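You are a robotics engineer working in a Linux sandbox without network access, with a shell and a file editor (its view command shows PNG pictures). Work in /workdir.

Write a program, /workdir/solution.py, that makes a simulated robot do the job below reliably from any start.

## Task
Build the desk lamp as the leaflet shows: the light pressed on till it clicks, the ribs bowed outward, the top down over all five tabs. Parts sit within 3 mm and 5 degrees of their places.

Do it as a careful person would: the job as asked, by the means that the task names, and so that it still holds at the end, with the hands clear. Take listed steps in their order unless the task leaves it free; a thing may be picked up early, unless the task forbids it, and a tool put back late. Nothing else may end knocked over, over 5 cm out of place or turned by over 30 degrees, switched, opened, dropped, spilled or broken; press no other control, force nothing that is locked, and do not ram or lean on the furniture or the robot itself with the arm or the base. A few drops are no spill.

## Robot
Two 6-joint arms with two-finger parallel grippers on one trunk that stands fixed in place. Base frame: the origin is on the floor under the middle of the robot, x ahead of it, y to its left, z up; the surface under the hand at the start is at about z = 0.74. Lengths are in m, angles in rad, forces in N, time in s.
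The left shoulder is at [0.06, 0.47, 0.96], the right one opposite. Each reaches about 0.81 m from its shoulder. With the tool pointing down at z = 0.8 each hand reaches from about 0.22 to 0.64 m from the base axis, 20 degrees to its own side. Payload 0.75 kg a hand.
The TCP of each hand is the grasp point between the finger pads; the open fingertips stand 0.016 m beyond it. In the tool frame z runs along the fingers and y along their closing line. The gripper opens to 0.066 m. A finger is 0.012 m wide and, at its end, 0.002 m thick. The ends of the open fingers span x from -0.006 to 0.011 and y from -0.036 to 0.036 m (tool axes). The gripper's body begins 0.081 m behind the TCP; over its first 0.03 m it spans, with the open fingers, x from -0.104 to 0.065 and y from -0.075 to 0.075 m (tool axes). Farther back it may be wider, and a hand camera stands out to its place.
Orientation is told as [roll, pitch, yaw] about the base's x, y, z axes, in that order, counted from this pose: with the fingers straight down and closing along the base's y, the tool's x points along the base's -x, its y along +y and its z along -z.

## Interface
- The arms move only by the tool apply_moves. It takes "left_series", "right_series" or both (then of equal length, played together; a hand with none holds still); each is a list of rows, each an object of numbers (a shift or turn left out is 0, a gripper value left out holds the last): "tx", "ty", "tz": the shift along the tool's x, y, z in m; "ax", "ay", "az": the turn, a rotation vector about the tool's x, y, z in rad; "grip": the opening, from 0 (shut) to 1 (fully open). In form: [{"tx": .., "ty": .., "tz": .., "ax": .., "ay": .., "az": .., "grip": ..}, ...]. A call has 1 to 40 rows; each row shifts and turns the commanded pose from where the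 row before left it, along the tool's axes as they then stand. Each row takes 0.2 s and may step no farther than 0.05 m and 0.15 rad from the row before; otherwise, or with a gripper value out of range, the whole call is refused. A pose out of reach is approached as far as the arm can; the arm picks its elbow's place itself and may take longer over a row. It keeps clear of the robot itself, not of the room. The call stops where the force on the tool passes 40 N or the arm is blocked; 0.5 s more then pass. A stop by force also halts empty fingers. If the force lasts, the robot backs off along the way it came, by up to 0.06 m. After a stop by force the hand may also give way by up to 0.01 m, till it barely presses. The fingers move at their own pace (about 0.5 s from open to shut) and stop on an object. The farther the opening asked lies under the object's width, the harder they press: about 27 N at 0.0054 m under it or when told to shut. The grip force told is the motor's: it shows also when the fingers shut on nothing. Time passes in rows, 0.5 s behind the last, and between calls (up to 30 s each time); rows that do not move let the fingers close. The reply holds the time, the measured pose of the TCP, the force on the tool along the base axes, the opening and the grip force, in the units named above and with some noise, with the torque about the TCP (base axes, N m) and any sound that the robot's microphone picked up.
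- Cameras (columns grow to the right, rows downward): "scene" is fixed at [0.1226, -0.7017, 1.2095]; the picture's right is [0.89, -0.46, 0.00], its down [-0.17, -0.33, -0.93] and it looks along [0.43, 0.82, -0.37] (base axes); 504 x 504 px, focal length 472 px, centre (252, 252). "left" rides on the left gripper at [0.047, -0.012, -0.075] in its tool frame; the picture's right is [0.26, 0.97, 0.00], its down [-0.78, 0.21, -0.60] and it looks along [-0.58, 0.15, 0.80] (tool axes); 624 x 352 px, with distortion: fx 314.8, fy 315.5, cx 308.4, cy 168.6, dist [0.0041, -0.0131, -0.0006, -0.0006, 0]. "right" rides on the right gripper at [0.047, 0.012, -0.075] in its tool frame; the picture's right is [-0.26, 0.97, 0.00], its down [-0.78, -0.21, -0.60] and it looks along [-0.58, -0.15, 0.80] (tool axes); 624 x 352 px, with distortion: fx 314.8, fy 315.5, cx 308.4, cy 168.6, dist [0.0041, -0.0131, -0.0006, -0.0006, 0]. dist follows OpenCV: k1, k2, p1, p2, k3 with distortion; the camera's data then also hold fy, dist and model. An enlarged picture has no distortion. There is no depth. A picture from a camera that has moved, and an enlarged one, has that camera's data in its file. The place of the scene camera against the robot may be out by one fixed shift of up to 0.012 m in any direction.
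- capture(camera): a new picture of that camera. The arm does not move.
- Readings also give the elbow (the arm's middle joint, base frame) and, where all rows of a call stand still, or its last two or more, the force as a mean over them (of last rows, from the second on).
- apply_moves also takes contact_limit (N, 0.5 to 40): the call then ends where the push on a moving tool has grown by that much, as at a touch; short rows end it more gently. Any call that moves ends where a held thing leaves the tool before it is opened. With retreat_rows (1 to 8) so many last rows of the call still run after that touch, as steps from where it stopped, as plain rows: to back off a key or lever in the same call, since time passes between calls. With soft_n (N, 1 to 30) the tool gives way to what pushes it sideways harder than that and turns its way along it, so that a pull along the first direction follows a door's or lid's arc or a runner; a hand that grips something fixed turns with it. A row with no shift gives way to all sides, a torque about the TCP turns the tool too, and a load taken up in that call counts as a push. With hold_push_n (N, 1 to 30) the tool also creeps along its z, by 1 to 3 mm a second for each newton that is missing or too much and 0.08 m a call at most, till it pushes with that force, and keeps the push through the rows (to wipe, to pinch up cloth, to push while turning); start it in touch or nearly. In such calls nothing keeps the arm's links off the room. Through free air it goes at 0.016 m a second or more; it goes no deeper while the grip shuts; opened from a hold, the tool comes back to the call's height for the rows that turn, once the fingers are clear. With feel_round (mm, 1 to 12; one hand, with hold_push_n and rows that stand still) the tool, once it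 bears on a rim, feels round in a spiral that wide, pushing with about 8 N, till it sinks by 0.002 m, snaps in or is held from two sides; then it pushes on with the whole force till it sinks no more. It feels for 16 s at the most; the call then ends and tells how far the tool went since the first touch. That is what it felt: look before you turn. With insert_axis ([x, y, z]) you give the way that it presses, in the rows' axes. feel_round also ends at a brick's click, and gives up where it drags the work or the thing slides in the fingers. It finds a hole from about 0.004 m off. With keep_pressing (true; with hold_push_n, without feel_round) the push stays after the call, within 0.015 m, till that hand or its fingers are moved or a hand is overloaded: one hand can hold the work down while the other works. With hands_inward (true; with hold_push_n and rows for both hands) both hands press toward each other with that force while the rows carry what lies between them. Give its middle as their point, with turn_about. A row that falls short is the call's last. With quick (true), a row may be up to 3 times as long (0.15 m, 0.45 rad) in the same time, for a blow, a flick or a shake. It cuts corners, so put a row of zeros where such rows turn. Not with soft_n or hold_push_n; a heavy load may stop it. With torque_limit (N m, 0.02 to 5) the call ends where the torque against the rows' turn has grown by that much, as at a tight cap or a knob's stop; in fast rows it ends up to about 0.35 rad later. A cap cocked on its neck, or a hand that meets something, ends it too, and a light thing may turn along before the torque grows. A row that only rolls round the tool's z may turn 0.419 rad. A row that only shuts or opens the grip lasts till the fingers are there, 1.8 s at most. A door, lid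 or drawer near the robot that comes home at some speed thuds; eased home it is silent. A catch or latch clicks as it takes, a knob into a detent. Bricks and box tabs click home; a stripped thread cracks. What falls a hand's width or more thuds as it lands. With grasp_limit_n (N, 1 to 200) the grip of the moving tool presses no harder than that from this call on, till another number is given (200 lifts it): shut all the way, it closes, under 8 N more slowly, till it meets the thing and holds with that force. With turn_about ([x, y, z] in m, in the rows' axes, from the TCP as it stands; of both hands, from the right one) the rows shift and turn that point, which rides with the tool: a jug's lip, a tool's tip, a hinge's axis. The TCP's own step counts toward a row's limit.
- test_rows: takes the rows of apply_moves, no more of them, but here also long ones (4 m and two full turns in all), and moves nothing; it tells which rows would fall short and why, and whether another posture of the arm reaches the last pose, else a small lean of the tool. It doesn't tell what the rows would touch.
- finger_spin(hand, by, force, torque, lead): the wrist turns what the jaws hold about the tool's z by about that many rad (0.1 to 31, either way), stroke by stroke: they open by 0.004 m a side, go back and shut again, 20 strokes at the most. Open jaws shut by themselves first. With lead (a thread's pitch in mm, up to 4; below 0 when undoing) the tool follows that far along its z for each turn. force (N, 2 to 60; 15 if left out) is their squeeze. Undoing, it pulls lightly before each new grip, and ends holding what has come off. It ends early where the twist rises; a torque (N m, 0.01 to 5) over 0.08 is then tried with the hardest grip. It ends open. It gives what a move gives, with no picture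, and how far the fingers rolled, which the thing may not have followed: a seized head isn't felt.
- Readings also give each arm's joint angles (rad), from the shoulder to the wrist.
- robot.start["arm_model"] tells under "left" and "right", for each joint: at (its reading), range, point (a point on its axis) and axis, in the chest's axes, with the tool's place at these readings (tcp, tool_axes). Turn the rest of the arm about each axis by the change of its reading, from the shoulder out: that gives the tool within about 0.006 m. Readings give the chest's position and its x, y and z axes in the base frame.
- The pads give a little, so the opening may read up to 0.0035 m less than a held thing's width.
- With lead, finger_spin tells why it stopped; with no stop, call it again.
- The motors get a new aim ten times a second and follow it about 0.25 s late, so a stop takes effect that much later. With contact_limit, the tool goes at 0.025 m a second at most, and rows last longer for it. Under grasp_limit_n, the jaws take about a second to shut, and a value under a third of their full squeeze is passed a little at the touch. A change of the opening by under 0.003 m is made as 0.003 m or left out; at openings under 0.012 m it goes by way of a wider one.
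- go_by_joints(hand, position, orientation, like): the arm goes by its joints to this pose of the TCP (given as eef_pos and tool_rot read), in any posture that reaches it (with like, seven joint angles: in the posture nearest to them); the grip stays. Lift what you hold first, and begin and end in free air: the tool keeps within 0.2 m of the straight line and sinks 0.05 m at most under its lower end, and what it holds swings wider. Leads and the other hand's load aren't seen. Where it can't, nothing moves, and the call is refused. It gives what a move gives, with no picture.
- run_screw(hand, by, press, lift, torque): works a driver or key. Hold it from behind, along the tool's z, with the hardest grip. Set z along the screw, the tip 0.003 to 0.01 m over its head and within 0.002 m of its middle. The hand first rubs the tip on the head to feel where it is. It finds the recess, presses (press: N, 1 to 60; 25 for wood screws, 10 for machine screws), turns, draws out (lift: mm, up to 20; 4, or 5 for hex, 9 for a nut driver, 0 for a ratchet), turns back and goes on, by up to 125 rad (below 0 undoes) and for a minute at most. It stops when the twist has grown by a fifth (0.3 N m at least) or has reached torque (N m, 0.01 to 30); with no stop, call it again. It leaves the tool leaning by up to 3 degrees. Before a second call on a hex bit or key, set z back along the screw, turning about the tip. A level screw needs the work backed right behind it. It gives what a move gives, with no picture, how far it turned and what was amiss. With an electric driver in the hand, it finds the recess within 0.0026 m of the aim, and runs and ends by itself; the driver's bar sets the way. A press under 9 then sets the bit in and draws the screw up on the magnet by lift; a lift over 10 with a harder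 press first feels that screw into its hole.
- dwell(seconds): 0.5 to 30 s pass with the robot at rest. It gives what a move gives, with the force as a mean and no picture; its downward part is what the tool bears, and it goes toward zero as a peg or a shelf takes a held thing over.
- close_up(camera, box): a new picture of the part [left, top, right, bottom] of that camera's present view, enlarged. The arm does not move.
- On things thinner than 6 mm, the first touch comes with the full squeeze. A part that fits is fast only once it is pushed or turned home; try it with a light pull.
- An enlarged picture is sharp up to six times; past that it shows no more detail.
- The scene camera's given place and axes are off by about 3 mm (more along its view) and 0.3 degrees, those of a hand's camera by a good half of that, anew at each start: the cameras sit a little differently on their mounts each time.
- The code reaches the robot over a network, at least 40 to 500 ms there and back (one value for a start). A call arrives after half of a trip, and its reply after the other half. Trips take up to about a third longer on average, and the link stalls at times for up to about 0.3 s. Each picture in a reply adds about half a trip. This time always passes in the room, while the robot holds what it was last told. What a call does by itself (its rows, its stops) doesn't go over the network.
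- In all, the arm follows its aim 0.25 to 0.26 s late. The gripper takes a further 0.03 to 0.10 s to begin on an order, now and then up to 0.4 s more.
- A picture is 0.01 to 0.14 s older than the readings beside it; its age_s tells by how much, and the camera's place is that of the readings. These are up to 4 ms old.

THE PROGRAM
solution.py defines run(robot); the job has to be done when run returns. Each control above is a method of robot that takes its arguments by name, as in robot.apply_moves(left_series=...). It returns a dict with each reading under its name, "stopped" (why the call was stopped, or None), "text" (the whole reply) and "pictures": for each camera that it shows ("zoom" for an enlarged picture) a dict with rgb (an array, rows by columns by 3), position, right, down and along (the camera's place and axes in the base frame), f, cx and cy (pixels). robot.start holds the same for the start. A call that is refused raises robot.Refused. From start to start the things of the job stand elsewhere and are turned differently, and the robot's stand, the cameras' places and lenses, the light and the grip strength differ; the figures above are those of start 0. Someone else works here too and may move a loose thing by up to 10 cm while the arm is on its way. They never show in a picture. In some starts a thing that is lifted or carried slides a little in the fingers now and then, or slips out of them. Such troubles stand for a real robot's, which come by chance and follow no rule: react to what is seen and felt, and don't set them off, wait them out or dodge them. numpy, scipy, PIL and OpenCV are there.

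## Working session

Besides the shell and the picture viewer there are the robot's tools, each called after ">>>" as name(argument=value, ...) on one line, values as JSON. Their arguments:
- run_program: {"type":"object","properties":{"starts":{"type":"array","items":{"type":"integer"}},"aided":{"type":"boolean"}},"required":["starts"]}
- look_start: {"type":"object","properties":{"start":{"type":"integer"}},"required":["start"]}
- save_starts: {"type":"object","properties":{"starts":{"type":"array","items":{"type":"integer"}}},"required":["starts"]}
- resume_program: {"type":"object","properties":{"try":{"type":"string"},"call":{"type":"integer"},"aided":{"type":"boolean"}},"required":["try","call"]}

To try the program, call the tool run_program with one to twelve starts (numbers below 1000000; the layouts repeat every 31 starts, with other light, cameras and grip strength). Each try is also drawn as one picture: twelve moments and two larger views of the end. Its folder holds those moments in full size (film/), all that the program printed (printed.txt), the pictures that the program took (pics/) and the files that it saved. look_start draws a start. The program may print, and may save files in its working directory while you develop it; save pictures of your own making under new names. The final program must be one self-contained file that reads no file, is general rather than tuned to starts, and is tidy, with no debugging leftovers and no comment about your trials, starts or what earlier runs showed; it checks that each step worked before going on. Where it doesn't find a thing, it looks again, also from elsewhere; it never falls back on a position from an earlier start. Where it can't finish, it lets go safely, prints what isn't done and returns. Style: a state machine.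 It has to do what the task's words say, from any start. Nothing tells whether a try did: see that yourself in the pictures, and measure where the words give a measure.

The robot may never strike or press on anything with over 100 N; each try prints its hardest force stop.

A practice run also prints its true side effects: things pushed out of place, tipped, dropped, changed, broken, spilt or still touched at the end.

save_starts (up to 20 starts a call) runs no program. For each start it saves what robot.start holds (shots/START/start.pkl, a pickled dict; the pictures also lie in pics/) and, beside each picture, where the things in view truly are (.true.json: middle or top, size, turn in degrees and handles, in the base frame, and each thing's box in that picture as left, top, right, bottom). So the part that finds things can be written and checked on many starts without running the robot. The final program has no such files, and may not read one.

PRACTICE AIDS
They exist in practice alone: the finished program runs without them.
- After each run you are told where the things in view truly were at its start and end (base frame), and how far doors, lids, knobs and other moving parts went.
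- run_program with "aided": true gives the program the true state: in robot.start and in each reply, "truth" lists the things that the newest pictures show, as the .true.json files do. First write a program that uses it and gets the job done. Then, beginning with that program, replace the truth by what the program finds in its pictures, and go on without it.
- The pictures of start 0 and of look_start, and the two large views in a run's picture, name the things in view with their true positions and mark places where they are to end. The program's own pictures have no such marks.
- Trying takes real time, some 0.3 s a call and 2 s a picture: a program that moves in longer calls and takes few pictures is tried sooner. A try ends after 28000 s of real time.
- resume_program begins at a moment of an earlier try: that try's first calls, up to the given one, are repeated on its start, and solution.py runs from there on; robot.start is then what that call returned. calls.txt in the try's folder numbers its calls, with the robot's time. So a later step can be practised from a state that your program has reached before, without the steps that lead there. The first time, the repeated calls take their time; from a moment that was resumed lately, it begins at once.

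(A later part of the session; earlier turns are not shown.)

```bash
cd /workdir/dev; sed -n 1140,1560p built.py
```

```text
        distance = norm(T[:2, 3] - SHOULDER["left"][:2])
        if not 0.36 < distance < 0.465 or gap(posts(BASE, T), lane) < 0.025:
            continue
        off = wrap(yaw_of(base) - bearing("left", T[:3, 3]), FIFTH)
        T = T @ flat_pose(0, 0, 0, yaw_of(base) - off + np.copysign(max(abs(off), 0.4), off))
        way = swept(BASE, base, T)
        if gap(way, block) < min(0.015, gap(posts(BASE, base), block) - MM):
            continue
        cost = norm(T[:3, 3] - base[:3, 3]) + 2 * abs(distance - 0.42) + 0.3 * sum(gap(way, x) < 0.015 for x in loose)
        if cost < least:
            best, least = T, cost
    return best


# ---------------------------------------------------------------- the job

ON_TABLE = np.array([10 * MM, 10 * MM, 1.5 * MM, 0.005, 0.005, 0.1])     # how far a fit may stray from its guess
IN_HAND = np.array([3 * MM, 3 * MM, 4 * MM, 0.01, 0.01, 0.03])
NEAR_SEAT = np.array([3 * MM, 3 * MM, 0.01, 0.01, 0.01, 0.03])
ANYHOW = np.array([0.03, 0.03, 0.03, 0.1, 0.1, 0.1])
RIB_STANDING = np.array([3 * MM, 3 * MM, 0.05 * MM, 0.01, 0.0005, 0.01])
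RIB_IN_SLOT = np.array([2 * MM, 2 * MM, 3 * MM, 0.04, 0.04, 0.02])
RIB_SWINGING = np.array([0.05 * MM, 0.02 * MM, 0.05 * MM, 0.0003, 0.15, 0.0003])
RIB_HANGING = np.array([0.05 * MM, 1 * MM, 0.05 * MM, 0.01, 0.15, 0.01])
RIB_OPENING = 0.022
NOTHING = np.zeros((0, 4))
CRUISE = 0.985
PARK = {"left": pose(tool_axes(0.0), (0.33, 0.52, 1.03)), "right": pose(tool_axes(0.0), (0.31, -0.45, 1.03))}
SURVEY = (("right", 0.29, -0.33, 0.0), ("right", 0.28, -0.18, 0.0), ("left", 0.28, 0.12, -0.35),
          ("left", 0.26, 0.15, 0.05), ("left", 0.27, 0.35, 0.0), ("left", 0.30, 0.55, 0.0))
SURVEY_SHIFTS = ((0.0, 0.0, 0.0), (0.04, 0.04, 0.25), (-0.03, 0.02, -0.25))
STATIONS = {"left": ((0, -0.3, 0.3), (0.8, -0.1, 0.3), (-0.8, -0.1, 0.3), (0, 0.3, 0.38)),      # turn, lean, distance
            "right": ((0, -0.1, 0.33), (0.6, 0.3, 0.36), (-0.6, 0.2, 0.33), (0, 0.5, 0.5))}
ALL_ROUND = ((0, -0.3, 0.28), (1.3, -0.2, 0.28), (2.5, -0.2, 0.28), (-1.3, -0.2, 0.28), (-2.5, -0.2, 0.28))
LEAST_MATCH = {"base": 0.5, "top": 0.62, "light": 0.6, "tube": 0.3, "block": 0.42}
RIM = {"light": 9 * MM, "tube": 20 * MM, "rib": RIB_TAB, "top": 12 * MM}      # how far over its seat a part bears if it misses
TAPS = [0.6 * MM * np.sqrt(k) * np.array([np.sin(2.4 * k), np.cos(2.4 * k)]) for k in range(14)]
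MOST_TROUBLES, MOST_STEPS = 8, 80


class Job:
    """The state machine. Each state does one step, checks it and names the next; a step that does
    not work out leads to recover, after which decide goes on from how things then stand."""

    def __init__(self, robot):
        self.robot = robot
        self.calibration = Calibration({side: camera_mount(robot.start, side) for side in SHOULDER})
        self.arms = {side: Arm(robot, side, self.calibration) for side in SHOULDER}
        self.left, self.right = self.arms["left"], self.arms["right"]
        self.seats = list(range(5))       # the block's seats that still hold a rib
        self.ribs = []                    # the ribs in the base, as their directions from its middle
        self.parts = {"base": BASE, "light": PUCK, "tube": TUBE, "top": TOP, "block": block_with(self.seats)}
        self.at = {}                      # where the parts are that stand on the table by themselves
        self.fitted = []                  # the round parts that are on the lamp
        self.unchecked = None             # the last of them, till it has been seen to sit in its place
        self.load = None                  # what a hand carries
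        self.site = None                  # where the base was last slid to
        self.block_home = None
        self.troubles = 0

    def run(self, state):
        steps = 0
        while state is not None:
            steps += 1
            if state != self.give_up and (self.troubles > MOST_TROUBLES or steps > MOST_STEPS):
                state = self.give_up
            try:
                state = state()
            except (Trouble, self.robot.Refused) as trouble:
                print(f"{state.__name__}: {trouble}")
                self.troubles += 1
                state = None if state == self.give_up else self.recover
        print("Not done: " + ", ".join(self.undone()) if self.undone() else "The lamp is built.")

    def undone(self):
        steps = [f"the {name} is not on the lamp" for name in ("light", "tube", "top") if name not in self.fitted]
        steps += [f"{5 - len(self.ribs)} of the ribs are not in the base"] * (len(self.ribs) < 5)
        steps += [f"the {self.unchecked} was not seen to sit in its place"] * bool(self.unchecked)
        return steps + ["the block is not back in its place"] * self.block_away()

    # ------------------------------------------------------------ what stands where

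    def slot(self, direction):
        """The base's slot that lies nearest to this direction from its middle."""
        return slot_pose(self.at["base"], round((direction - yaw_of(self.at["base"])) / FIFTH))

    def free_slot(self):
        return self.slot(self.ribs[-1] + FIFTH if self.ribs else 0.0)

    def block_away(self):
        if self.block_home is None or "block" not in self.at:
            return False
        off = difference(self.block_home, self.at["block"])
        return bool(norm(off[:2]) > 0.035 or abs(wrap(off[5], np.pi)) > 0.3)

    def lamp_posts(self, T):
        """The room that the base takes at T, with what is on it."""
        height = RIB_TOP + 0.01 if self.ribs else self.parts[self.fitted[-1]].height if self.fitted else 0.0
        return np.vstack([posts(BASE, T), (*T[:2, 3], 0.078 if self.ribs else 0.03, BASE.level + height)])

    def obstacles(self, *but):
        return np.vstack([NOTHING] + [self.lamp_posts(T) if name == "base" else posts(self.parts[name], T)
                                      for name, T in self.at.items() if name not in but])

    def bodies(self, *but):
        """Convex bodies of the things that may hide an edge."""
        bodies = [carry(T, self.parts[name].hull) for name, T in self.at.items() if name in ("light", "tube") and name not in but]
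        bodies += [carry(self.seat_of(name), self.parts[name].hull) for name in self.fitted if name not in but]
        ribs = [self.slot(direction) for direction in self.ribs if "ribs" not in but]
        if "block" in self.at and "block" not in but:
            ribs += [self.at["block"] @ RIB_SEATS[k] for k in self.seats]
        return bodies + [carry(T, RIB_CORNERS) for T in ribs]

    def seat_of(self, name):
        return shifted(self.at["base"], UP * (RIB_BODY + 6 * MM if name == "top" else 0.0))

    def place_for_block(self, obstacles):
        goal = block_goal(self.at["block"], self.seats, obstacles)
        if goal is None:
            raise Trouble("there is no place for the block within the left hand's reach")
        return goal

    def lane(self):
        """The room that the block needs on its way to the left hand."""
        return swept(self.parts["block"], self.at["block"], self.place_for_block(NOTHING))

    def set_seats(self, seats):
        self.seats, self.parts["block"] = seats, block_with(seats)

    # ------------------------------------------------------------ getting about

    def travel(self, arm, T, flip=False):
        """Brings the empty hand to T, over everything on the table."""
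        if arm.target[2, 3] < CRUISE - 0.02:
            arm.go(raised(arm.side, arm.target, CRUISE))
        q = backward(arm.shoulder, T)
        q = self.calibration.joints(arm.side, raised(arm.side, T, CRUISE), flipped(q) if flip else q)
        try:
            arm.swing(q)
        except self.robot.Refused:
            halfway = (arm.goal + q) / 2
            arm.swing(backward(arm.shoulder, raised(arm.side, forward(arm.shoulder, halfway), CRUISE + 0.03), halfway))
            arm.swing(q)
        if T[2, 3] < CRUISE:
            arm.go(T)

    def park(self, arm):
        if norm(arm.target[:3, 3] - PARK[arm.side][:3, 3]) > 0.03:
            self.travel(arm, PARK[arm.side])

    def bring(self, place):
        """Carries the load to a pose, just over what stands on the way."""
        load, obstacles = self.load, self.obstacles()
        arm, first, last = load.arm, load.arm.target, place @ inverse(load.held)
        for level in np.arange(min(first[2, 3], last[2, 3]), 1.05, 0.01):
            stops = [raised(arm.side, first, level), raised(arm.side, last, level), last]
            if all(clearance(T, arm.width, obstacles, 1.0) > 0.012 and apart(carry(T @ load.held, load.hull), obstacles) > 0.012
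                   for T in [stops[0]] + between(*stops[:2], 0.015, 0.2)):
                break
        arm.anchor()
        arm.move(*(B for A, B in zip([first] + stops, stops) if norm(difference(A, B)) > 1e-4))
        load.check()

    def station(self, arm, point, turn, lean, distance):
        """A pose from which the camera sees the point between the fingers; None if the arm has none."""
        mount = self.calibration.mounts[arm.side]
        for more, farther in chain(*(product(np.arange(0, 1.1, 0.1), steps) for steps in ((0.0, 0.03, 0.06, 0.1), (0.15, 0.2)))):
            R = tool_axes(bearing(arm.side, point) + turn, lean + more)
            sight = (distance + farther) * mount[:3, :3] @ unit(np.array([0, -0.15, 1]))
            T = pose(R, point - R @ (sight + mount[:3, 3]))
            if reaches(arm.side, T) and T[2, 3] > 0.935 and 0.2 < T[0, 3] < 0.6:
                return T
        return None

    def view_from_above(self, arm, point, turn, lean, distance):
        """Goes to where the camera sees the point, turned as nearly as may be that far from the arm's own direction."""
        for angle in (turn, 0.7 * turn, 0.35 * turn, 0.0, 0.5, -0.5):
            T = self.station(arm, point, angle, lean, distance)
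            if T is not None:
                self.park(self.right if arm is self.left else self.left)
                return self.travel(arm, T)
        raise Trouble(f"the {arm.side} camera cannot get a view of its work")

    # ------------------------------------------------------------ looking

    def sight_base(self, arm, stations, least):
        """Looks at the base from these stations and lets the calibration learn from it."""
        for station in stations:
            near = self.at["base"]
            if self.station(arm, near[:3, 3], *station) is None:
                continue
            self.view_from_above(arm, near[:3, 3], *station)
            slack = 0.03 if self.calibration.looks(arm.side) > 1 else 0.07
            view = arm.look(near[:3, 3], BASE.radius + slack)
            T, match = spot(view, BASE, near[:2, 3], (slack, slack))
            if match < 0.35:
                raise Trouble("the base is not where it was")
            T, share, count = fit(view, BASE.edges, T, ANYHOW, 6 * MM, self.bodies())
            if share > 0.6 and count > 100:
                self.at["base"] = self.calibration.learn(arm.side, view.q, inverse(view.pose) @ T)
        if self.calibration.looks(arm.side, here=True) < least:
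            raise Trouble(f"the {arm.side} camera did not see the base well enough")

    def arm_for(self, point):
        return self.left if point[1] > -0.05 else self.right

    def find(self, models, views, last=None, level=None):
        """The best match for a part's models in these views, apart from where other parts stand. Where
        there is no good one, a hand looks again, at the part's last place and at the likeliest ones."""
        name = models[0].name

        def matches(pictures):
            for view in pictures:
                view.pose = self.calibration.camera(view.side, view.q)
                for part in models:
                    T, match = spot(view, part, level=level)
                    if T is not None and gap(posts(part, T), self.obstacles()) > -0.02:
                        yield match, T

        def closer_looks(places):
            for point in places:
                arm = self.arm_for(point)
                if self.station(arm, point, 0, -0.2, 0.4) is not None:
                    self.view_from_above(arm, point, 0, -0.2, 0.4)
                    yield arm.look()

        ranked = sorted(matches(views), key=lambda found: -found[0])
        places = [T[:3, 3] for T in [last] + [T for _, T in ranked[:2]] if T is not None]
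        for match, T in chain(ranked[:1], matches(closer_looks(places))):
            if match > LEAST_MATCH[name]:
                return T
        raise Trouble(f"the {name} is not to be seen")

    def find_tube(self, views, last):
        """Finds the tube, and tells from above it whether it stands or has fallen over."""
        point = self.find([TUBE, FALLEN_TUBE], views, last)[:3, 3]
        arm = self.arm_for(point)
        self.view_from_above(arm, point, 0, -0.2, 0.32)
        view = arm.look(point, 0.12)
        for part in (TUBE, FALLEN_TUBE):
            T, _ = spot(view, part, point[:2], (0.06, 0.06))
            if T is not None and fit(view, part.edges, T, ON_TABLE, 5 * MM, self.bodies())[1] > 0.45:
                self.parts["tube"] = part
                return T
        raise Trouble("the tube neither stands nor lies on the table")

    def find_base(self, views, last):
        """Finds the base, and has both cameras learn from it if they have not yet."""
        T = self.find([BASE], [view for view in views if view.side == "left"], last)
        if last is None or norm(T[:3, 3] - last[:3, 3]) > 0.02:
            self.calibration.base_moved()
        self.at["base"] = last if self.calibration.looks("left", here=True) else T
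        if self.calibration.looks("left") > 2:
            self.sight_base(self.left, STATIONS["left"][:2], 1)
        else:
            self.sight_base(self.left, STATIONS["left"], 2)
        if not self.calibration.looks("right"):
            self.sight_base(self.right, STATIONS["right"], 1)

    def find_lamp(self, views, last):
        """Finds the base by its tube, once the ribs hide much of it."""
        T = self.find([TUBE], views, last, BASE.level)
        self.view_from_above(self.left, T[:3, 3] + 0.03 * UP, 0, -0.3, 0.3)
        view = self.left.look(T[:3, 3] + 0.03 * UP, 0.1)
        T, match = spot(view, TUBE, T[:2, 3], (0.03, 0.03), BASE.level)
        if T is None:
            raise Trouble("the lamp is not where it was")
        self.at["base"] = flat_pose(*T[:3, 3], yaw_of(last))
        T, share, _ = fit(view, BASE.edges, self.at["base"], ON_TABLE, 4 * MM, self.bodies())
        if share < 0.5 and match < LEAST_MATCH["tube"]:
            del self.at["base"]
            raise Trouble("the lamp is not where it was")
        moved = norm(T[:2, 3] - last[:2, 3]) > (4 * MM if share > 0.5 else 10 * MM)
        self.at["base"] = flat_pose(*T[:2, 3], BASE.level, yaw_of(T)) if moved else last

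    def check_table(self, arm):
        """Makes sure that no part in view has left its place."""
        view = arm.look()
        for name, T in self.at.items():
            if (view.classes(carry(T, ring(14) + self.parts[name].middle * (name != "block"))) == MAT).mean() > 0.7:
                raise Trouble(f"the {name} is not where it was")

    def measure(self, arm, name, slack=0.0):
        """Measures a standing part from where the arm is; slack is how far off it may be."""
        part, before = self.parts[name], self.at[name]
        view = arm.look(carry(before, part.middle), np.hypot(part.radius, part.height / 3) + 0.006 + slack)
        spotted, match = spot(view, part, before[:2, 3], (slack + 0.015,) * 2, before[2, 3])
        guesses = [before] + [spotted] * int(match > LEAST_MATCH[name] - 0.1)
        edges = clear_of_ribs(part.edges, carry(inverse(before), view.pose[:3, 3]), self.seats if name == "block" else ())
        fits = [fit(view, edges, T, ON_TABLE, 5 * MM, self.bodies(name)) for T in guesses]
        T, share, count = max(fits, key=lambda result: result[2])
        if count < 30 or share < (0.2 if len(guesses) > 1 else 0.5):
            if len(guesses) == 1:
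                raise Trouble(f"the {name} is not where it was")
            T = spotted
        yaw = yaw_of(before) + (wrap(yaw_of(T) - yaw_of(before), part.period) if part.period else 0)
        self.at[name] = flat_pose(*T[:2, 3], before[2, 3], yaw)
        return flat_pose(*T[:3, 3], yaw)

    def measure_rib(self, guess):
        """Measures a rib that stands or leans in the block, from close above it, where it shows against the mat."""
        view = self.left.look(carry(guess, (0.006, 0, 0.06)), 0.065)
        spread = np.array([4 * MM, 4 * MM, 1.5 * MM, 0.02, 0.01, 0.02])
        behind = self.bodies("block") + [carry(self.at["base"], BASE.hull)]
        fits = [fit(view, RIB_EDGES[RIB_EDGES[:, 2] > MM], guess @ pose(rot_x(lean)), spread, 5 * MM, behind)
                for lean in (0.0, 0.08, -0.08, 0.16, -0.16)]
        T, share, count = max(fits, key=lambda result: result[2] - 30 * tilt_of(result[0]))
        if share < 0.35 or count < 15:
            raise Trouble("the rib is not where it was")
        return T

    def measure_standing_rib(self, slot):
        """Measures a rib that the hand has just left in the base, if need be from farther back."""
        for _ in range(2):
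            view = self.left.look(carry(slot, (0.006, 0, 0.06)), 0.065)
            rows = rib_silhouette(carry(inverse(slot), view.pose[:3, 3]), BLONDNESS)
            fits = [fit(view, rows[rows[:, 2] > MM], shifted(slot, height * UP), RIB_IN_SLOT) for height in (0.0, 7 * MM, 14 * MM)]
            T, share, _ = max(fits, key=lambda result: result[1] - 15 * (result[0][2, 3] - slot[2, 3]))
            if share > 0.4:
                return T
            self.left.move(backed(self.left.target, 0.025), speed=0.09)
        raise Trouble("the rib does not stand in its slot")

    def measure_held_rib(self, view, coarse, fine, lowest):
        """Measures how the rib sits in the fingers, where it may slide and swing: first in the whole
        view, then in an enlarged picture of its foot, which is returned."""
        load, arm = self.load, self.left
        pads = carry(arm.tool, PADS)
        T = find_held_rib(view, load.pose, pads, coarse, lowest)
        view = arm.look(carry(T, (0.009, 0.002, -0.004)), 0.018)
        T, share = fit_rib(view, T, pads, fine, 1.2 * MM, lowest)
        if share > 0.5:
            load.held = inverse(arm.tool) @ T
        return view

    def sight_seat(self, seat):
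        """Measures the load, which may have slid in the fingers, and its seat, which it hangs just over."""
        load, arm, base = self.load, self.left, self.at["base"]
        view = arm.look() if load.name == "rib" else arm.look(carry(load.pose, self.parts[load.name].middle), 0.08)
        if load.name != "top" and seat is not load.origin:
            spread = np.array([5 * MM, 5 * MM, 2 * MM, 0.01, 0.01, 0.03])
            seen, share, count = fit(view, BASE.edges, base, spread, 3 * MM, self.bodies() + [carry(load.pose, load.hull)])
            if share < 0.4:
                raise Trouble("the base is not where it was")
            if share > 0.6 and count > 30:
                seat = seen @ inverse(base) @ seat
        if load.name == "rib":
            view = self.measure_held_rib(view, RIB_SWINGING, RIB_HANGING, -RIB_TAB - MM)
            spread = np.array([2 * MM, 2 * MM, 0.1 * MM, 0.001, 0.001, 0.01])
            seen, share, _ = fit(view, SLOT_EDGES, seat, spread, 2.5 * MM, [carry(load.pose, piece) for piece in RIB_PIECES])
            return seen if share > 0.5 else seat
        T, share, _ = fit(view, self.parts[load.name].edges, load.pose, IN_HAND, 6 * MM)
        if share > 0.4:
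            load.held = inverse(arm.tool) @ T
        return seat

    # ------------------------------------------------------------ taking and leaving

    def take(self, arm, name, turn, lean, by=None):
        """Grips a round part, or the base by the part that stands in its middle."""
        handle = self.parts[by or name]
        self.view_from_above(arm, carry(self.at[name], self.parts[name].middle), turn, max(lean - 0.3, -0.2), 0.27)
        back = TABLE + handle.height - handle.level - PINCH[handle.name][1] + 0.012
        return self.close_in(arm, name, handle, lambda T: pinch(arm.side, handle, T, turn, lean), back)

    def close_in(self, arm, name, handle, grasp_for, back):
        """Measures a part from above and again from just behind its grasp, and grips it; returns its pose then."""
        self.check_table(arm)
        near = backed(grasp_for(self.measure(arm, name, 0.025)), back)
        self.travel(arm, backed(near, 0.04))
        arm.move(near, opening=opening_for(handle))
        arm.settle(near, 1.5 * MM, 2)
        grasp = grasp_for(self.measure(arm, name))
        arm.move(grasp, speed=0.06)
        width = arm.grip(0.0, 12 if handle is TUBE else 200)
        if abs(width + MM - PINCH[handle.name][0]) > 4 * MM:
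            raise Trouble(f"the fingers missed the {name}")
        T = self.measure(arm, name)
        return T

    def lift(self, arm, name, turn, lean):
        self.load = Load(arm, name, self.take(arm, name, turn, lean), self.parts[name].hull)
        del self.at[name]

    def draw_rib(self, rib, origin):
        """Grips a standing rib from just above it and draws it out of its slot."""
        arm, grasp = self.left, rib @ RIB_GRASP
        arm.grip(RIB_OPENING)
        arm.move(grasp, speed=0.06)
        arm.settle(grasp, 1.0 * MM, 2)
        if not 1.5 * MM < arm.grip(0.0, 200) < 6 * MM:
            raise Trouble("the fingers missed the rib")
        x, _, z, _, pitch, _ = difference(RIB_GRASP, inverse(flat_pose(*rib[:3, 3], yaw_of(rib))) @ arm.tool)
        self.load = Load(arm, "rib", arm.tool @ inverse(RIB_GRASP @ motion([x, 0, z, 0, pitch, 0])), RIB_CORNERS)
        self.load.origin = origin
        self.measure_held_rib(arm.look(), RIB_STANDING, RIB_STANDING, MM)
        arm.move(shifted(arm.target, 0.03 * UP), speed=0.03)
        self.load.check()

    def leave(self, arm, wider=0.022, to=None):
        """Lets go and draws the hand back: along its fingers, unless a pose is given."""
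        self.load = None
        arm.relax()
        arm.grip(arm.width + wider)
        arm.move(backed(arm.target, 0.09) if to is None else to, speed=0.09)
        arm.anchor()
        arm.grip(Arm.OPENING)

    def put_down(self, place):
        """Stands the carried round part on the table."""
        load = self.load
        self.bring(shifted(place, 0.008 * UP))
        load.arm.move(shifted(place, -0.003 * UP) @ inverse(load.held), speed=0.03)
        self.at[load.name] = place
        self.leave(load.arm)

    def put_back(self):
        """Puts what is carried back where it came from."""
        load = self.load
        if load and load.slipped():
            self.load = None
```

```bash
cd /workdir/dev; sed -n 1560,1960p built.py
```

```text
            self.load = None
        elif load and load.name == "rib":
            self.stand_rib(load.origin)
            self.set_seats(self.seats + [len(self.seats)])
        elif load:
            self.put_down(self.resting_place())

    def resting_place(self):
        """Where the carried round part came from, unless the base may since have been pushed there."""
        load, part, obstacles = self.load, self.parts[self.load.name], self.obstacles()
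        unsure = np.array([(*self.at["base"][:2, 3], BASE.radius + 0.09, CRUISE)])
        if load.arm is self.left and gap(posts(part, load.origin), unsure) < 0.02:
            for place in free_places(part, load.origin, np.vstack([obstacles, unsure]), obstacles):
                place = facing("left", load.origin, place)
                grasp = place @ inverse(load.held)
                if reaches("left", grasp) and clearance(grasp, Arm.OPENING, obstacles, LEAFLET_FOOT) > 0.012:
                    return place
        return load.origin

    def clear_hands(self):
        for arm in self.arms.values():
            if arm.target[2, 3] < CRUISE - 0.02:
                arm.relax()
                arm.grip(arm.width + 0.018)
                arm.glide(backed(arm.target, 0.04), speed=0.1)
                arm.go(raised(arm.side, arm.target, CRUISE))
            arm.grip(Arm.OPENING)

    def shift(self, name, keep_out, later, insist=True):
        """Moves a loose part to a free place where the left hand can take it from above."""
        def plan(obstacles):
            return plan_shift(self.parts[name], self.at[name], obstacles, np.vstack([obstacles, keep_out]), later)

        chosen = plan(self.obstacles(name))
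        if chosen is None:
            return self.make_way(name, plan) if insist else None
        side, place, grasp = chosen
        self.lift(self.arms[side], name, *grasp)
        self.put_down(place)
        return self.decide

    def make_way(self, name, plan):
        """Moves the thing that keeps the hands from a part; plan tells what can be done among given obstacles."""
        around = np.array([(*self.at[name][:2, 3], self.parts[name].radius + 0.13, CRUISE)])
        for other in ("tube", "top", "light"):
            if other != name and other in self.at and plan(self.obstacles(name, other)):
                if self.shift(other, around, self.obstacles(other), insist=False):
                    return self.decide
        room = posts(self.parts[name], self.at[name])
        if name != "base" and not self.ribs and gap(posts(BASE, self.at["base"]), room) < 0.04:
            if self.step_aside(lambda T: gap(posts(BASE, T), room) > 0.05):
                return self.decide
        block = self.at["block"]
        for back in (0.05, 0.1, 0.15):
            goal = shifted(block, -back * block[:3, 1] * np.sign(block[1, 1]))
            if block_posture(block, goal) and plan(np.vstack([self.obstacles(name, "block"), posts(self.parts["block"], goal)])):
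                self.look_at_block()
                return self.slide_block(goal)
        raise Trouble(f"the hands cannot get at the {name}")

    def base_grasp(self, arm, goal, obstacles):
        start = self.at["base"]
        return choose_pinch(arm.side, self.parts[self.base_handle()], [start] + between(start, goal, 0.05), obstacles)

    def base_handle(self):
        """The part by which the base is taken: its own hub, or what has been put over that."""
        return (["base"] + self.fitted)[-1]

    def slide_base(self, arm, goal, grasp):
        start = self.take(arm, "base", *grasp, by=self.base_handle())
        held = inverse(arm.tool) @ start
        self.calibration.base_moved()
        arm.move(shifted(goal, 0.002 * UP) @ inverse(held), speed=0.06)
        arm.move(shifted(arm.target, (goal - arm.tool @ held)[:3, 3] * (1, 1, 0)), speed=0.03)
        self.at["base"] = flat_pose(*(arm.tool @ held)[:2, 3], BASE.level, yaw_of(goal))
        self.leave(arm)
        return self.decide

    def step_aside(self, serves):
        """Slides the base a little way, to a place that serves; None if there is none."""
        obstacles = self.obstacles("base")
        for goal, arm in product(steps_aside(self.at["base"], obstacles), self.arms.values()):
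            grasp = self.base_grasp(arm, goal, obstacles)
            if grasp and serves(goal):
                return self.slide_base(arm, goal, grasp)
        return None

    def straddle_block(self, lean):
        """Lowers the open right fingers on both sides of the block, where they have little room to spare."""
        arm = self.right

        def approach():
            for height in (0.048, 0.033, 0.022, 0.013, 0.0):
                yield block_grasp(self.measure(arm, "block") if height > 0.02 else self.at["block"], lean, height)

        for _ in range(3):
            arm.creep(approach())
            if arm.tool[2, 3] < arm.target[2, 3] + 7 * MM:
                return
            arm.relax()
            arm.move(block_grasp(self.at["block"], lean, OVER_BLOCK), speed=0.09)
        raise Trouble("the fingers do not go down beside the block")

    def slide_block(self, goal):
        arm, posture = self.right, block_posture(self.at["block"], goal, empty=not self.seats)
        if posture is None:
            raise Trouble("the right arm cannot slide the block")
        if self.block_home is None:
            self.block_home = self.at["block"]
        lean, flip = posture
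        self.travel(arm, block_grasp(self.at["block"], lean, OVER_BLOCK), flip)
        self.straddle_block(lean)
        if abs(arm.grip(0.0, 200) - 0.059) > 4 * MM:
            raise Trouble("the fingers missed the block")
        held = inverse(arm.tool) @ self.at["block"]
        arm.move(goal @ inverse(held), speed=0.07)
        T = arm.tool @ held
        self.at["block"] = flat_pose(*T[:2, 3], goal[2, 3], yaw_of(T))
        self.leave(arm, to=block_grasp(self.at["block"], lean, OVER_BLOCK))
        self.measure(arm, "block")
        return self.decide

    def look_at_block(self):
        self.view_from_above(self.right, self.at["block"][:3, 3] + 0.03 * UP, 0, -0.2, 0.36)
        self.check_table(self.right)
        self.measure(self.right, "block", 0.03)

    # ------------------------------------------------------------ putting a part on the lamp

    def seat_for_load(self):
        """The load's pose on the lamp; a round part is turned as suits the wrist."""
        if self.load.name == "rib":
            return self.free_slot()
        seat = self.seat_of(self.load.name)
        turn = yaw_of(pose(tool_axes(bearing("left", seat[:3, 3]))) @ self.load.held) - yaw_of(seat)
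        return seat @ flat_pose(0, 0, 0, round(turn / FIFTH) * FIFTH if self.load.name == "top" else turn)

    def aims(self, seat):
        """Hangs the load just over its seat, again and again, and yields the place that it is aimed at."""
        load, arm, rim = self.load, self.left, RIM[self.load.name]
        aim, aside = seat, (0.008, -0.005) if load.name == "rib" else (0.0, 0.0)
        self.bring(seat @ flat_pose(aside[0], 0, rim + 0.022))
        for x, y in TAPS:
            arm.move(aim @ flat_pose(0, aside[1], rim + 0.011) @ inverse(load.held), speed=0.05)
            load.check()
            aim = self.sight_seat(seat) @ flat_pose(x, y, 0)
            over = shifted(aim, (rim + 0.006) * UP) @ inverse(load.held)
            arm.move(over, speed=0.05)
            arm.settle(over, 1.0 * MM, 2)
            yield aim
            arm.move(over, speed=0.05)
        raise Trouble(f"the {load.name} would not go into its place")

    def sink(self, aim, height):
        """Lowers the load toward this height over its aim; returns the height at which it stays."""
        self.left.glide(shifted(aim, height * UP) @ inverse(self.load.held), speed=0.025)
        self.load.check()
        off = difference(aim, self.load.pose)
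        return off[2]

    def enters(self, aim):
        """Whether the load, lowered gently, sinks past the rim of its seat."""
        rim = RIM[self.load.name]
        height = self.sink(aim, rim - 5 * MM)
        if height > rim + 3 * MM and self.load.name == "rib":      # it hangs lower in the fingers than it seemed to
            self.load.held = self.load.held @ pose(None, (rim - MM - height) * UP)
        return height < rim - 1.5 * MM and self.sink(aim, rim - 9 * MM) < rim - 5.5 * MM

    def stand_rib(self, slot):
        """Stands the carried rib in a slot and lets go; returns where the slot was found to be."""
        for aim in self.aims(slot):
            if self.enters(aim) and self.sink(aim, -3 * MM) < 3.5 * MM and norm(difference(aim, self.load.pose)[:2]) < 6 * MM:
                self.leave(self.left, 0.013)
                return aim

    # ------------------------------------------------------------ states

    def survey(self):
        """Looks the table over, each time from other places, and finds the parts that are not on the lamp."""
        views, (dx, dy, turn) = [], SURVEY_SHIFTS[self.troubles % len(SURVEY_SHIFTS)]
        for side, x, y, yaw in SURVEY:
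            self.park(self.right if side == "left" else self.left)
            self.travel(self.arms[side], pose(tool_axes(yaw + turn, -0.25), (x + dx, y + dy, 1.08)))
            views.append(self.arms[side].look())
        last, self.at = self.at, {}
        try:
            if "top" in self.fitted:
                self.at["base"] = last["base"]
            else:
                (self.find_lamp if self.ribs else self.find_base)(views, last.get("base"))
            for name in ("block", "light", "top"):
                if name not in self.fitted:
                    self.at[name] = self.find([self.parts[name]], views, last.get(name))
            if "tube" not in self.fitted:
                self.at["tube"] = self.find_tube(views, last.get("tube"))
        finally:
            self.at = {**last, **self.at}
        return self.decide

    def decide(self):
        base = self.at["base"]
        if self.parts["tube"] is FALLEN_TUBE:
            return self.right_tube
        if not self.ribs:
            chosen = self.fitted or self.site is not None and norm(base[:3, 3] - self.site[:3, 3]) < 0.02
            if not (slots_in_reach(base) if chosen else slots_in_reach(base, 0.015) and gap(posts(BASE, base), self.lane()) > 0.015):
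                return self.place_base
            if self.calibration.looks("left", here=True) < 3:
                return self.study_base
        if "light" not in self.fitted or "tube" not in self.fitted:
            return self.take_part
        if self.unchecked == "tube":
            return self.check_seated
        if self.seats:
            return self.take_rib if ribs_in_reach(self.at["block"], self.seats) else self.fetch_block
        if len(self.ribs) == 5 and "top" not in self.fitted:
            return self.take_part
        if self.block_away():
            return self.return_block
        return self.check_seated if self.unchecked else self.finish

    def place_base(self):
        """Clears the way and slides the base to where the left hand reaches all its slots."""
        start, lane = self.at["base"], self.lane()
        loose = {name: posts(self.parts[name], self.at[name]) for name in ("tube", "light", "top") if name in self.at}

        def site_from(T):
            return base_goal(T, lane, posts(self.parts["block"], self.at["block"]), loose.values())

        site = site_from(start)
        if site is None:
            if self.step_aside(lambda T: site_from(T) is not None):
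                return self.decide
            raise Trouble("there is no room for the base")
        way, lamp = swept(BASE, start, site), np.array([(*site[:2, 3], 0.078, BASE.level + RIB_TOP)])
        for name in loose:
            if gap(way, loose[name]) < 0.015:
                return self.shift(name, np.vstack([way, lane]) if name == "top" else way,
                                  np.vstack([self.obstacles(name, "base"), lamp if name == "top" else posts(BASE, site)]))
        self.site, towards = site, site[:3, 3] - start[:3, 3]
        stages = [(arm, shifted(start, 0.07 * unit(towards))) for arm in self.arms.values() if norm(towards) > 0.1]

        def plan(obstacles):
            for arm, goal in [(self.left, site)] + stages:
                grasp = self.base_grasp(arm, goal, obstacles)
                if grasp:
                    return arm, goal, grasp
            return None

        chosen = plan(self.obstacles("base"))
        return self.slide_base(*chosen) if chosen else self.make_way("base", plan)

    def right_tube(self):
        """Takes the fallen tube near one end, turns it upright and stands it on a free place."""
        def plan(obstacles):
            return plan_righting(self.at["tube"], obstacles)

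        chosen = plan(self.obstacles("tube"))
        if chosen is None:
            return self.make_way("tube", plan)
        side, self.at["tube"], grasp, place = chosen
        arm = self.arms[side]
        self.view_from_above(arm, self.at["tube"][:3, 3], 0, -0.2, 0.3)
        lying = self.close_in(arm, "tube", TUBE, lambda T: T @ grasp, 0.05)
        self.parts["tube"], self.load = TUBE, Load(arm, "tube", lying @ LYING, TUBE.hull)
        del self.at["tube"]
        self.put_down(place)
        return self.survey

    def study_base(self):
        self.sight_base(self.left, ALL_ROUND, 2)
        return self.decide

    def take_part(self):
        """Takes the next round part from straight above, having first moved it if that cannot be done."""
        name = next(name for name in ("light", "tube", "top") if name not in self.fitted)
        grasp = choose_pinch("left", self.parts[name], [self.at[name]], self.obstacles(name), (0.0,))
        if grasp is None:
            return self.shift(name, NOTHING, self.obstacles(name))
        self.lift(self.left, name, *grasp)
        return self.press_light if name == "light" else self.set_round

    def press_light(self):
        arm = self.left
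        for aim in self.aims(self.seat_for_load()):
            self.sink(aim, RIM["light"] - 6 * MM)
            rest = arm.aim(arm.q)
            for force in (8, 12, 16, 20, 23):
                arm.send([rest + arm.give(-force * UP, aim[:3, 3])] * 3)
                if "snap" in arm.reply["text"] or "click" in arm.reply["text"]:
                    self.fitted.append("light")
                    self.leave(arm)
                    return self.decide
                self.load.check()

    def set_round(self):
        """Lowers the tube over the light, or the top over the tabs."""
        name = self.load.name
        for aim in self.aims(self.seat_for_load()):
            if self.enters(aim) and (self.sink(aim, -3.5 * MM) < 2.5 * MM or self.sink(aim, -8 * MM) < 4 * MM):
                self.fitted.append(name)
                self.unchecked = name
                self.leave(self.left)
                return self.check_seated

    def check_seated(self):
        """Looks, if need be from several sides, whether the tube or the top is down, the top over all the tabs."""
        part, seat = self.parts[self.unchecked], self.seat_of(self.unchecked)
        unseen = self.ribs if part is TOP else []
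        for turn in (0.0, 0.7, -0.7):
            self.view_from_above(self.left, carry(seat, part.middle), turn, -0.3, 0.22)
            view = self.left.look(carry(seat, part.middle), 0.08)
            T, share, _ = fit(view, TOP_RIM if part is TOP else part.edges, seat, NEAR_SEAT, 6 * MM)
            off = T[:3, 3] - seat[:3, 3]
            if share > 0.35 and norm(off[:2]) < 5 * MM and off[2] < 4 * MM and tilt_of(T) < 4 * DEG:
                unseen = [direction for direction in unseen if not shows_tab(view, shifted(self.slot(direction), off))]
                if not unseen:
                    self.unchecked = None
                    return self.decide
        raise Trouble(f"the {part.name} does not sit as it should")

    def fetch_block(self):
        """Slides the block to where the left hand reaches its ribs."""
        lane = self.lane()
        if gap(lane, posts(TOP, self.at["top"])) < 0.015:
            return self.shift("top", lane, self.obstacles("top", "block"))
        self.look_at_block()
        return self.slide_block(self.place_for_block(self.obstacles("block")))

    def return_block(self):
        """Slides the block back to its place, or as near to it as the right arm can."""
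        self.look_at_block()
        block, home = self.at["block"], self.block_home
        home = home @ flat_pose(0, 0, 0, round((yaw_of(block) - yaw_of(home)) / np.pi) * np.pi)
        for short, turn in product((0.0, 0.015), (0.0, 0.15, -0.15)):
            goal = shifted(home, short * unit(block[:3, 3] - home[:3, 3])) @ flat_pose(0, 0, 0, turn)
            room = gap(swept(self.parts["block"], block, goal), self.obstacles("block"))
            if room > -0.005 and block_posture(block, goal, empty=True):
                return self.slide_block(goal)
        return self.finish

    def take_rib(self):
        arm, seat = self.left, RIB_SEATS[self.seats[-1]]
        middle = carry(self.at["block"], (0, 0.6 * seat[1, 3], 0.04))
        self.view_from_above(arm, middle, wrap(yaw_of(self.at["block"]) + np.pi - bearing("left", middle)), -0.2, 0.3)
        rib = slot = self.measure(arm, "block", 0.02) @ seat
        self.travel(arm, backed(rib @ RIB_GRASP, 0.112))
        for _ in range(3):
            near = backed(rib @ RIB_GRASP, 0.082)
            arm.move(near, opening=RIB_OPENING)
            arm.settle(near, 1.5 * MM, 2)
            rib = self.measure_rib(rib)
            if abs(difference(near, backed(rib @ RIB_GRASP, 0.082))[1]) < 4.5 * MM:
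                self.draw_rib(rib, slot)
                self.set_seats(self.seats[:-1])
                return self.set_rib
        raise Trouble("the fingers do not get over the rib")

    def set_rib(self):
        """Stands the rib in the next slot; one that then stands high or askew is drawn out and set anew."""
        slot, origin = self.free_slot(), self.load.origin
        for _ in range(3):
            aim = self.stand_rib(slot)
            T = self.measure_standing_rib(aim)
            if T[2, 3] - aim[2, 3] < 3 * MM and tilt_of(T) < 3 * DEG:
                self.ribs.append(yaw_of(slot))
                return self.decide
            self.draw_rib(T, origin)
        raise Trouble("the rib does not go down into its slot")

    def finish(self):
        for arm in self.arms.values():
            self.park(arm)
        return None

    def recover(self):
        self.put_back()
        self.clear_hands()
        return self.survey

    def give_up(self):
        """Lets go safely: what cannot be put back is lowered till it rests on something."""
        try:
            self.put_back()
        except (Trouble, self.robot.Refused):
            if self.load:
                arm, height = self.load.arm, carry(self.load.pose, self.load.hull)[:, 2].min() - TABLE
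                arm.glide(shifted(arm.target, -height * UP), speed=0.025, contact_limit=10)
                self.leave(arm)
        self.clear_hands()
        return None


def run(robot):
    job = Job(robot)
    job.run(job.survey)
```

```bash
cd /workdir/runs; sed -n 18,75p 068_start123/notes.txt; cat 068_start123/printed.txt; grep -h "left the tool" 0[4-6]*/notes.txt | grep TROUBLE | awk '{print $4}' | sort | uniq -c; ls -d 0[4-6]* | wc -l
```

```text
49|80    settle left [0.75 -1.12 1.20] [-0.03 0.14 0.17] trim [0.00 -0.97 -0.88 0.00 0.00 0.00]
50|80   measure base 0.500 [0.96 0.97] 111 d [-0.53 -1.18 0.19] tilt 0.208
51|82   at grasp [2.0 0.1 -0.0] [-0.01 0.36 -0.02]
52|84   gripped base 15.4 29.0
53|84   measure base 0.411 [0.89 0.95] 77 d [-0.24 0.23 0.14] tilt 0.181
53|84   in hand base [2.1 0.2 16.8]
54|86   slid [-7.7 -10.5 -0.0] 15.4
55|88   slid [-0.34 -0.23 -0.16] 15.4
59|94 == decide real 134
59|94 == study_base real 134
63|99   sight left 1.000 0.935 243 d [0.60 1.13 -0.49] tilt 0.335 rise 0.883
67|105   sight left 1.000 0.924 220 d [-0.69 -0.54 -0.16] tilt 0.428 rise 1.521
71|111   sight left 1.000 0.945 225 d [-0.48 -0.55 -0.14] tilt 0.486 rise 1.775
75|119   sight left 1.000 0.895 213 d [0.92 -0.47 0.05] tilt 0.094 rise 0.732
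79|126   sight left 1.000 0.925 222 d [-0.39 0.87 -0.22] tilt 0.149 rise 0.799
79|126 == decide real 174
79|126 == take_part real 174
84|132   measure light 1.000 [0.87 0.92] 70 d [-2.4 0.6 0.4] tilt 0.083
89|142    settle left [-0.5 -1.6 -1.3] [0.08 -0.07 0.04] trim [0.0 0.7 -1.7 0.0 0.0 0.0]
90|144    settle left [-1.20 0.21 -1.43] [-0.23 -0.30 0.14] trim [0.0 2.0 -1.7 0.0 0.0 0.0]
91|144   measure light 0.937 [0.98 0.98] 79 d [-0.6 0.8 1.9] tilt 0.085
92|147   at grasp [2.0 -1.5 1.7] [0.12 0.40 0.36]
93|148   gripped light 47.8 28.9
94|148   measure light 0.917 [0.83 0.79] 59 d [-1.0 -1.0 3.0] tilt 0.106
94|148   in hand light [1.4 -0.1 20.1]
94|148 == press_light real 203
94|148   bring at 0.794
95|151   >> stopped in row 7 (left hand): the held thing left the tool; the commanded pose is now the measured one | 
95|151 !! TROUBLE press_light the left arm fell short: stopped in row 7 (left hand): the held thing left the tool; the commanded pose is now the measured one
95|151 == recover real 206
101|160 == survey real 213
115|174   spotted base 1.000 [440.2 303.8 765.0]
118|178   sight left 1.000 0.908 236 d [0.05 0.26 -0.12] tilt 0.175 rise 0.342
121|182   sight left 1.000 0.871 196 d [0.54 0.09 -0.03] tilt 0.205 rise 0.609
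121|182   spotted block 0.846 [460.0 -109.3 760.0]
121|182   spotted light 0.979 [384.4 91.5 740.0]
121|182   spotted top 1.000 [556.0 510.0 746.0]
121|182   spotted tube 0.868 [586.3 194.3 768.0]
125|201   tube True (0.9861111111111112, 142)
125|201 == decide real 283
125|201 == take_part real 283
129|204   measure light 1.000 [0.96 0.95] 73 d [-1.5 -4.7 0.6] tilt 0.070
134|214    settle left [0.50 -1.05 0.35] [0.04 0.30 0.27] trim [0.0 1.6 -1.5 0.0 0.0 0.0]
135|214   measure light 0.937 [0.98 0.96] 79 d [-1.0 -0.2 1.9] tilt 0.021
136|216   at grasp [0.99 -0.46 1.48] [0.14 0.30 0.17]
137|218   gripped light 47.5 28.7
138|218   measure light 0.917 [0.76 0.77] 58 d [-0.1 -0.4 2.2] tilt 0.164
138|218   in hand light [1.8 -0.1 20.4]
138|218 == press_light real 308
138|218   bring at 0.794
141|224   base here 0.932 69 [-0.2 -0.7 -0.3 -1.5 1.0 -2.2]
141|224   held 0.871 61 [0.1 -0.2 -0.1 -8.7 -4.9 -0.0]
143|228    settle left [-0.97 -0.04 0.74] [0.05 -0.08 0.07] trim [0.00 -0.04 -0.11 0.00 0.00 0.00]
144|230   sink 3.0 [-0.2 0.5 5.9] [-0.10 -0.03 -0.14] [-2.4 1.6 4.7]
145|231   push 8 [-0.0 0.5 5.9] [0.1 0.5 8.1]
146|232   push 12 [0.1 0.5 4.9] [1.2 -0.8 11.2]
147|234   >> None | heard: snap
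147|234   push 16 [0.01 0.37 0.29] [3.2 -2.0 11.9]
press_light: the left arm fell short: stopped in row 7 (left hand): the held thing left the tool; the commanded pose is now the measured one
The lamp is built.
      5 place_base
      1 press_light
     10 set_round
      1 take_part
126
```

View /workdir/runs/068_start114/film.png

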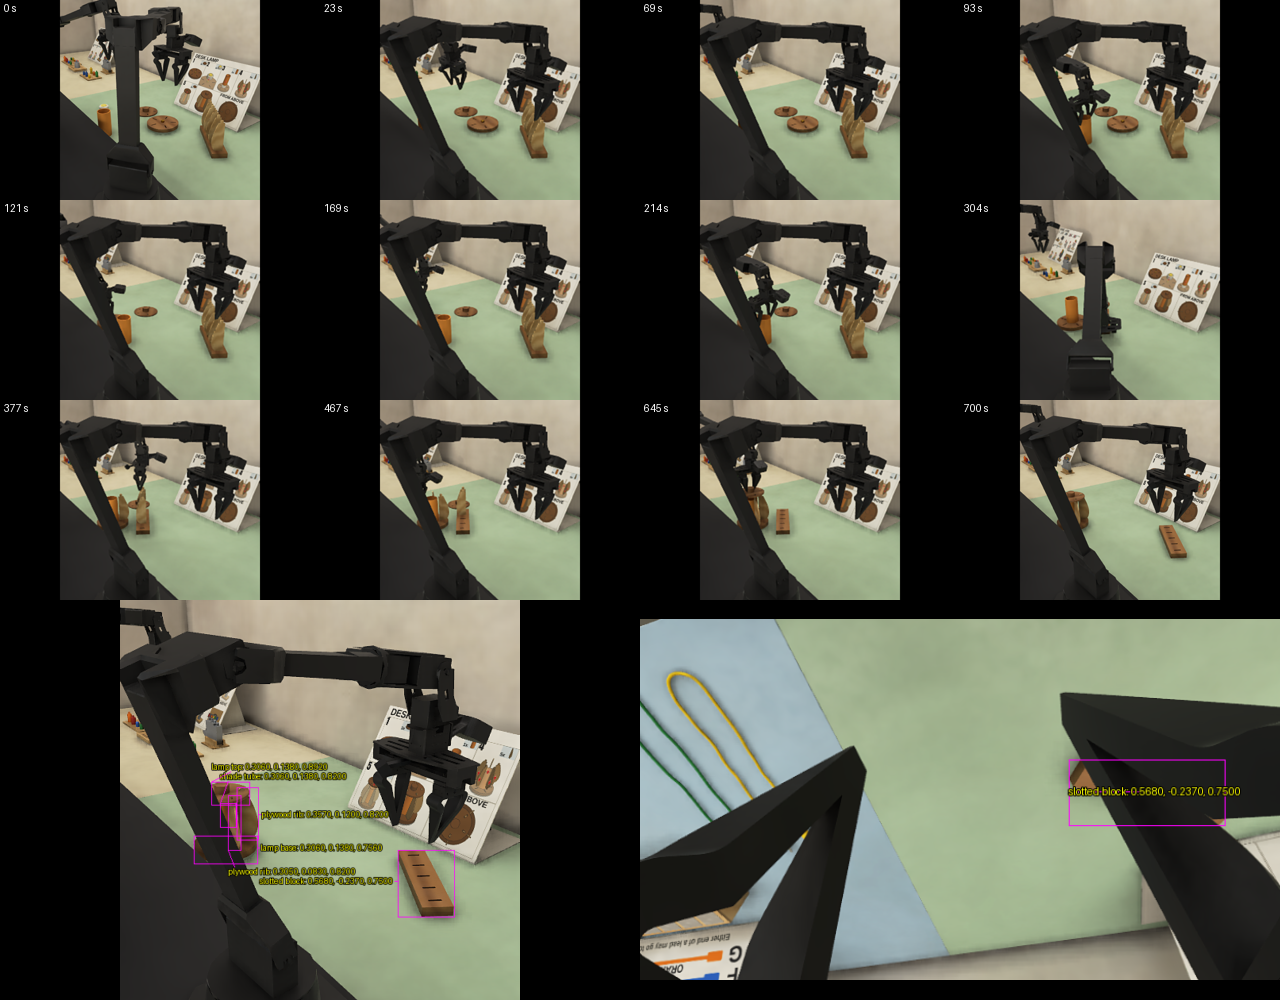

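```bash
cd /workdir/runs/068_start114; ls pics | tail -24; tail -22 notes.txt; cat /workdir/dev/summ.py; cat /workdir/dev/build.py
```

```text
428_left.json
428_left.png
429_zoom.json
429_zoom.png
436_zoom.json
436_zoom.png
439_zoom.json
439_zoom.png
443_zoom.json
443_zoom.png
455_zoom.json
455_zoom.png
458_right.json
458_right.png
459_zoom.json
459_zoom.png
462_zoom.json
462_zoom.png
464_zoom.json
464_zoom.png
466_zoom.json
466_zoom.png
477_zoom.json
477_zoom.png
398|651    settle left [1.1 -0.2 3.2] [0.14 0.39 0.01] trim [0.0 -5.2 -2.0 0.0 0.0 0.0]
399|653   sink 7.0 [-0.0 0.0 6.6] [-0.05 0.01 0.07] [-0.20 0.00 -1.20]
400|654   sink 3.0 [-0.2 0.9 3.2] [0.09 -0.07 -0.05] [0.60 0.60 -0.90]
401|656   sink -3.5 [0.46 -0.22 -0.50] [-0.21 -0.31 -0.06] [-1.20 1.00 -0.50]
405|662 == check_seated real 958
407|663   seated top 0.817 98 [1.26 0.19 -0.69] 0.297
407|663 == decide real 962
407|663 == return_block real 962
411|667   measure block 0.964 [0.94 0.97] 319 d [-1.5 -2.1 3.8] tilt 0.102
411|667   posture 0.930 True
414|671   measure block 0.635 [0.83 0.82] 211 d [-1.0 1.3 3.0] tilt 0.341
415|674    creep right [0.99 0.99 0.36]
416|674   measure block 0.821 [0.82 0.81] 263 d [0.4 -1.2 3.0] tilt 0.359
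417|676    creep right [-1.06 -0.56 0.16]
418|676   measure block 0.810 [0.78 0.78] 261 d [-0.1 0.4 3.2] tilt 0.411
419|678    creep right [0.23 -1.09 -0.59]
420|680    creep right [0.22 -1.03 0.06]
421|681    creep right [-1.2 1.5 0.1]
423|689   slid block [2.7 0.1 -2.1] [0.22 -0.28 0.41] 59.3
428|694   measure block 0.688 [0.86 0.84] 234 d [-1.28 0.38 0.51] tilt 0.080
428|694 == decide real 1005
428|694 == finish real 1005
#!/usr/bin/env python3
import sys,glob,re
for d in sorted(glob.glob(f'/workdir/runs/{sys.argv[1]}_start*'),key=lambda s:int(s.split('start')[1])):
    t=open(d+'/notes.txt').read(); s=int(d.split('start')[1])
    st=re.findall(r'stands (\S+)',t); se=re.findall(r'seated (\w+) (\S+) \d+ (\[.*?\])',t)
    print(s,'L%d'%(s%31),t.strip().split('\n')[-1][:40],'taps',t.count('sink 10.5'),t.count('sink 15.0'),t.count('sink 7.0'),'push',t.count('push 8'),'stands',' '.join(x[:4] for x in st),' '.join(f'{a} {b[:4]} {c}' for a,b,c in se))
    for l in t.split('\n'):
        if 'TROUBLE' in l or 'REFUSED' in l or 'Traceback' in l or ('>>' in l and 'heard: snap' not in l): print('      ',l[:200])
#!/usr/bin/env python3
"""build.py [out]: joins the parts into one file without the development lines"""
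import sys,re
HEAD='''"""Builds the desk lamp: light, shade tube, five ribs and top, in the leaflet's order.

The hands' cameras find and measure the parts by fitting their edges, and they also tell where the
soft arms truly are. The left hand builds; the right hand slides the block of ribs within its reach
and back again. The state machine is the class Job.
"""
'''
parts=[''.join(l for l in open(f'/workdir/dev/{p}.py') if '# DBG' not in l).strip('\n') for p in ('p1_core','p2_vision','p3_arm','p4_plan','p5_job')]
s=HEAD+'\n\n\n'.join(parts)+'\n\n\ndef run(robot):\n    job = Job(robot)\n    job.run(job.survey)\n'
open(sys.argv[1] if len(sys.argv)>1 else '/workdir/dev/built.py','w').write(s)
```

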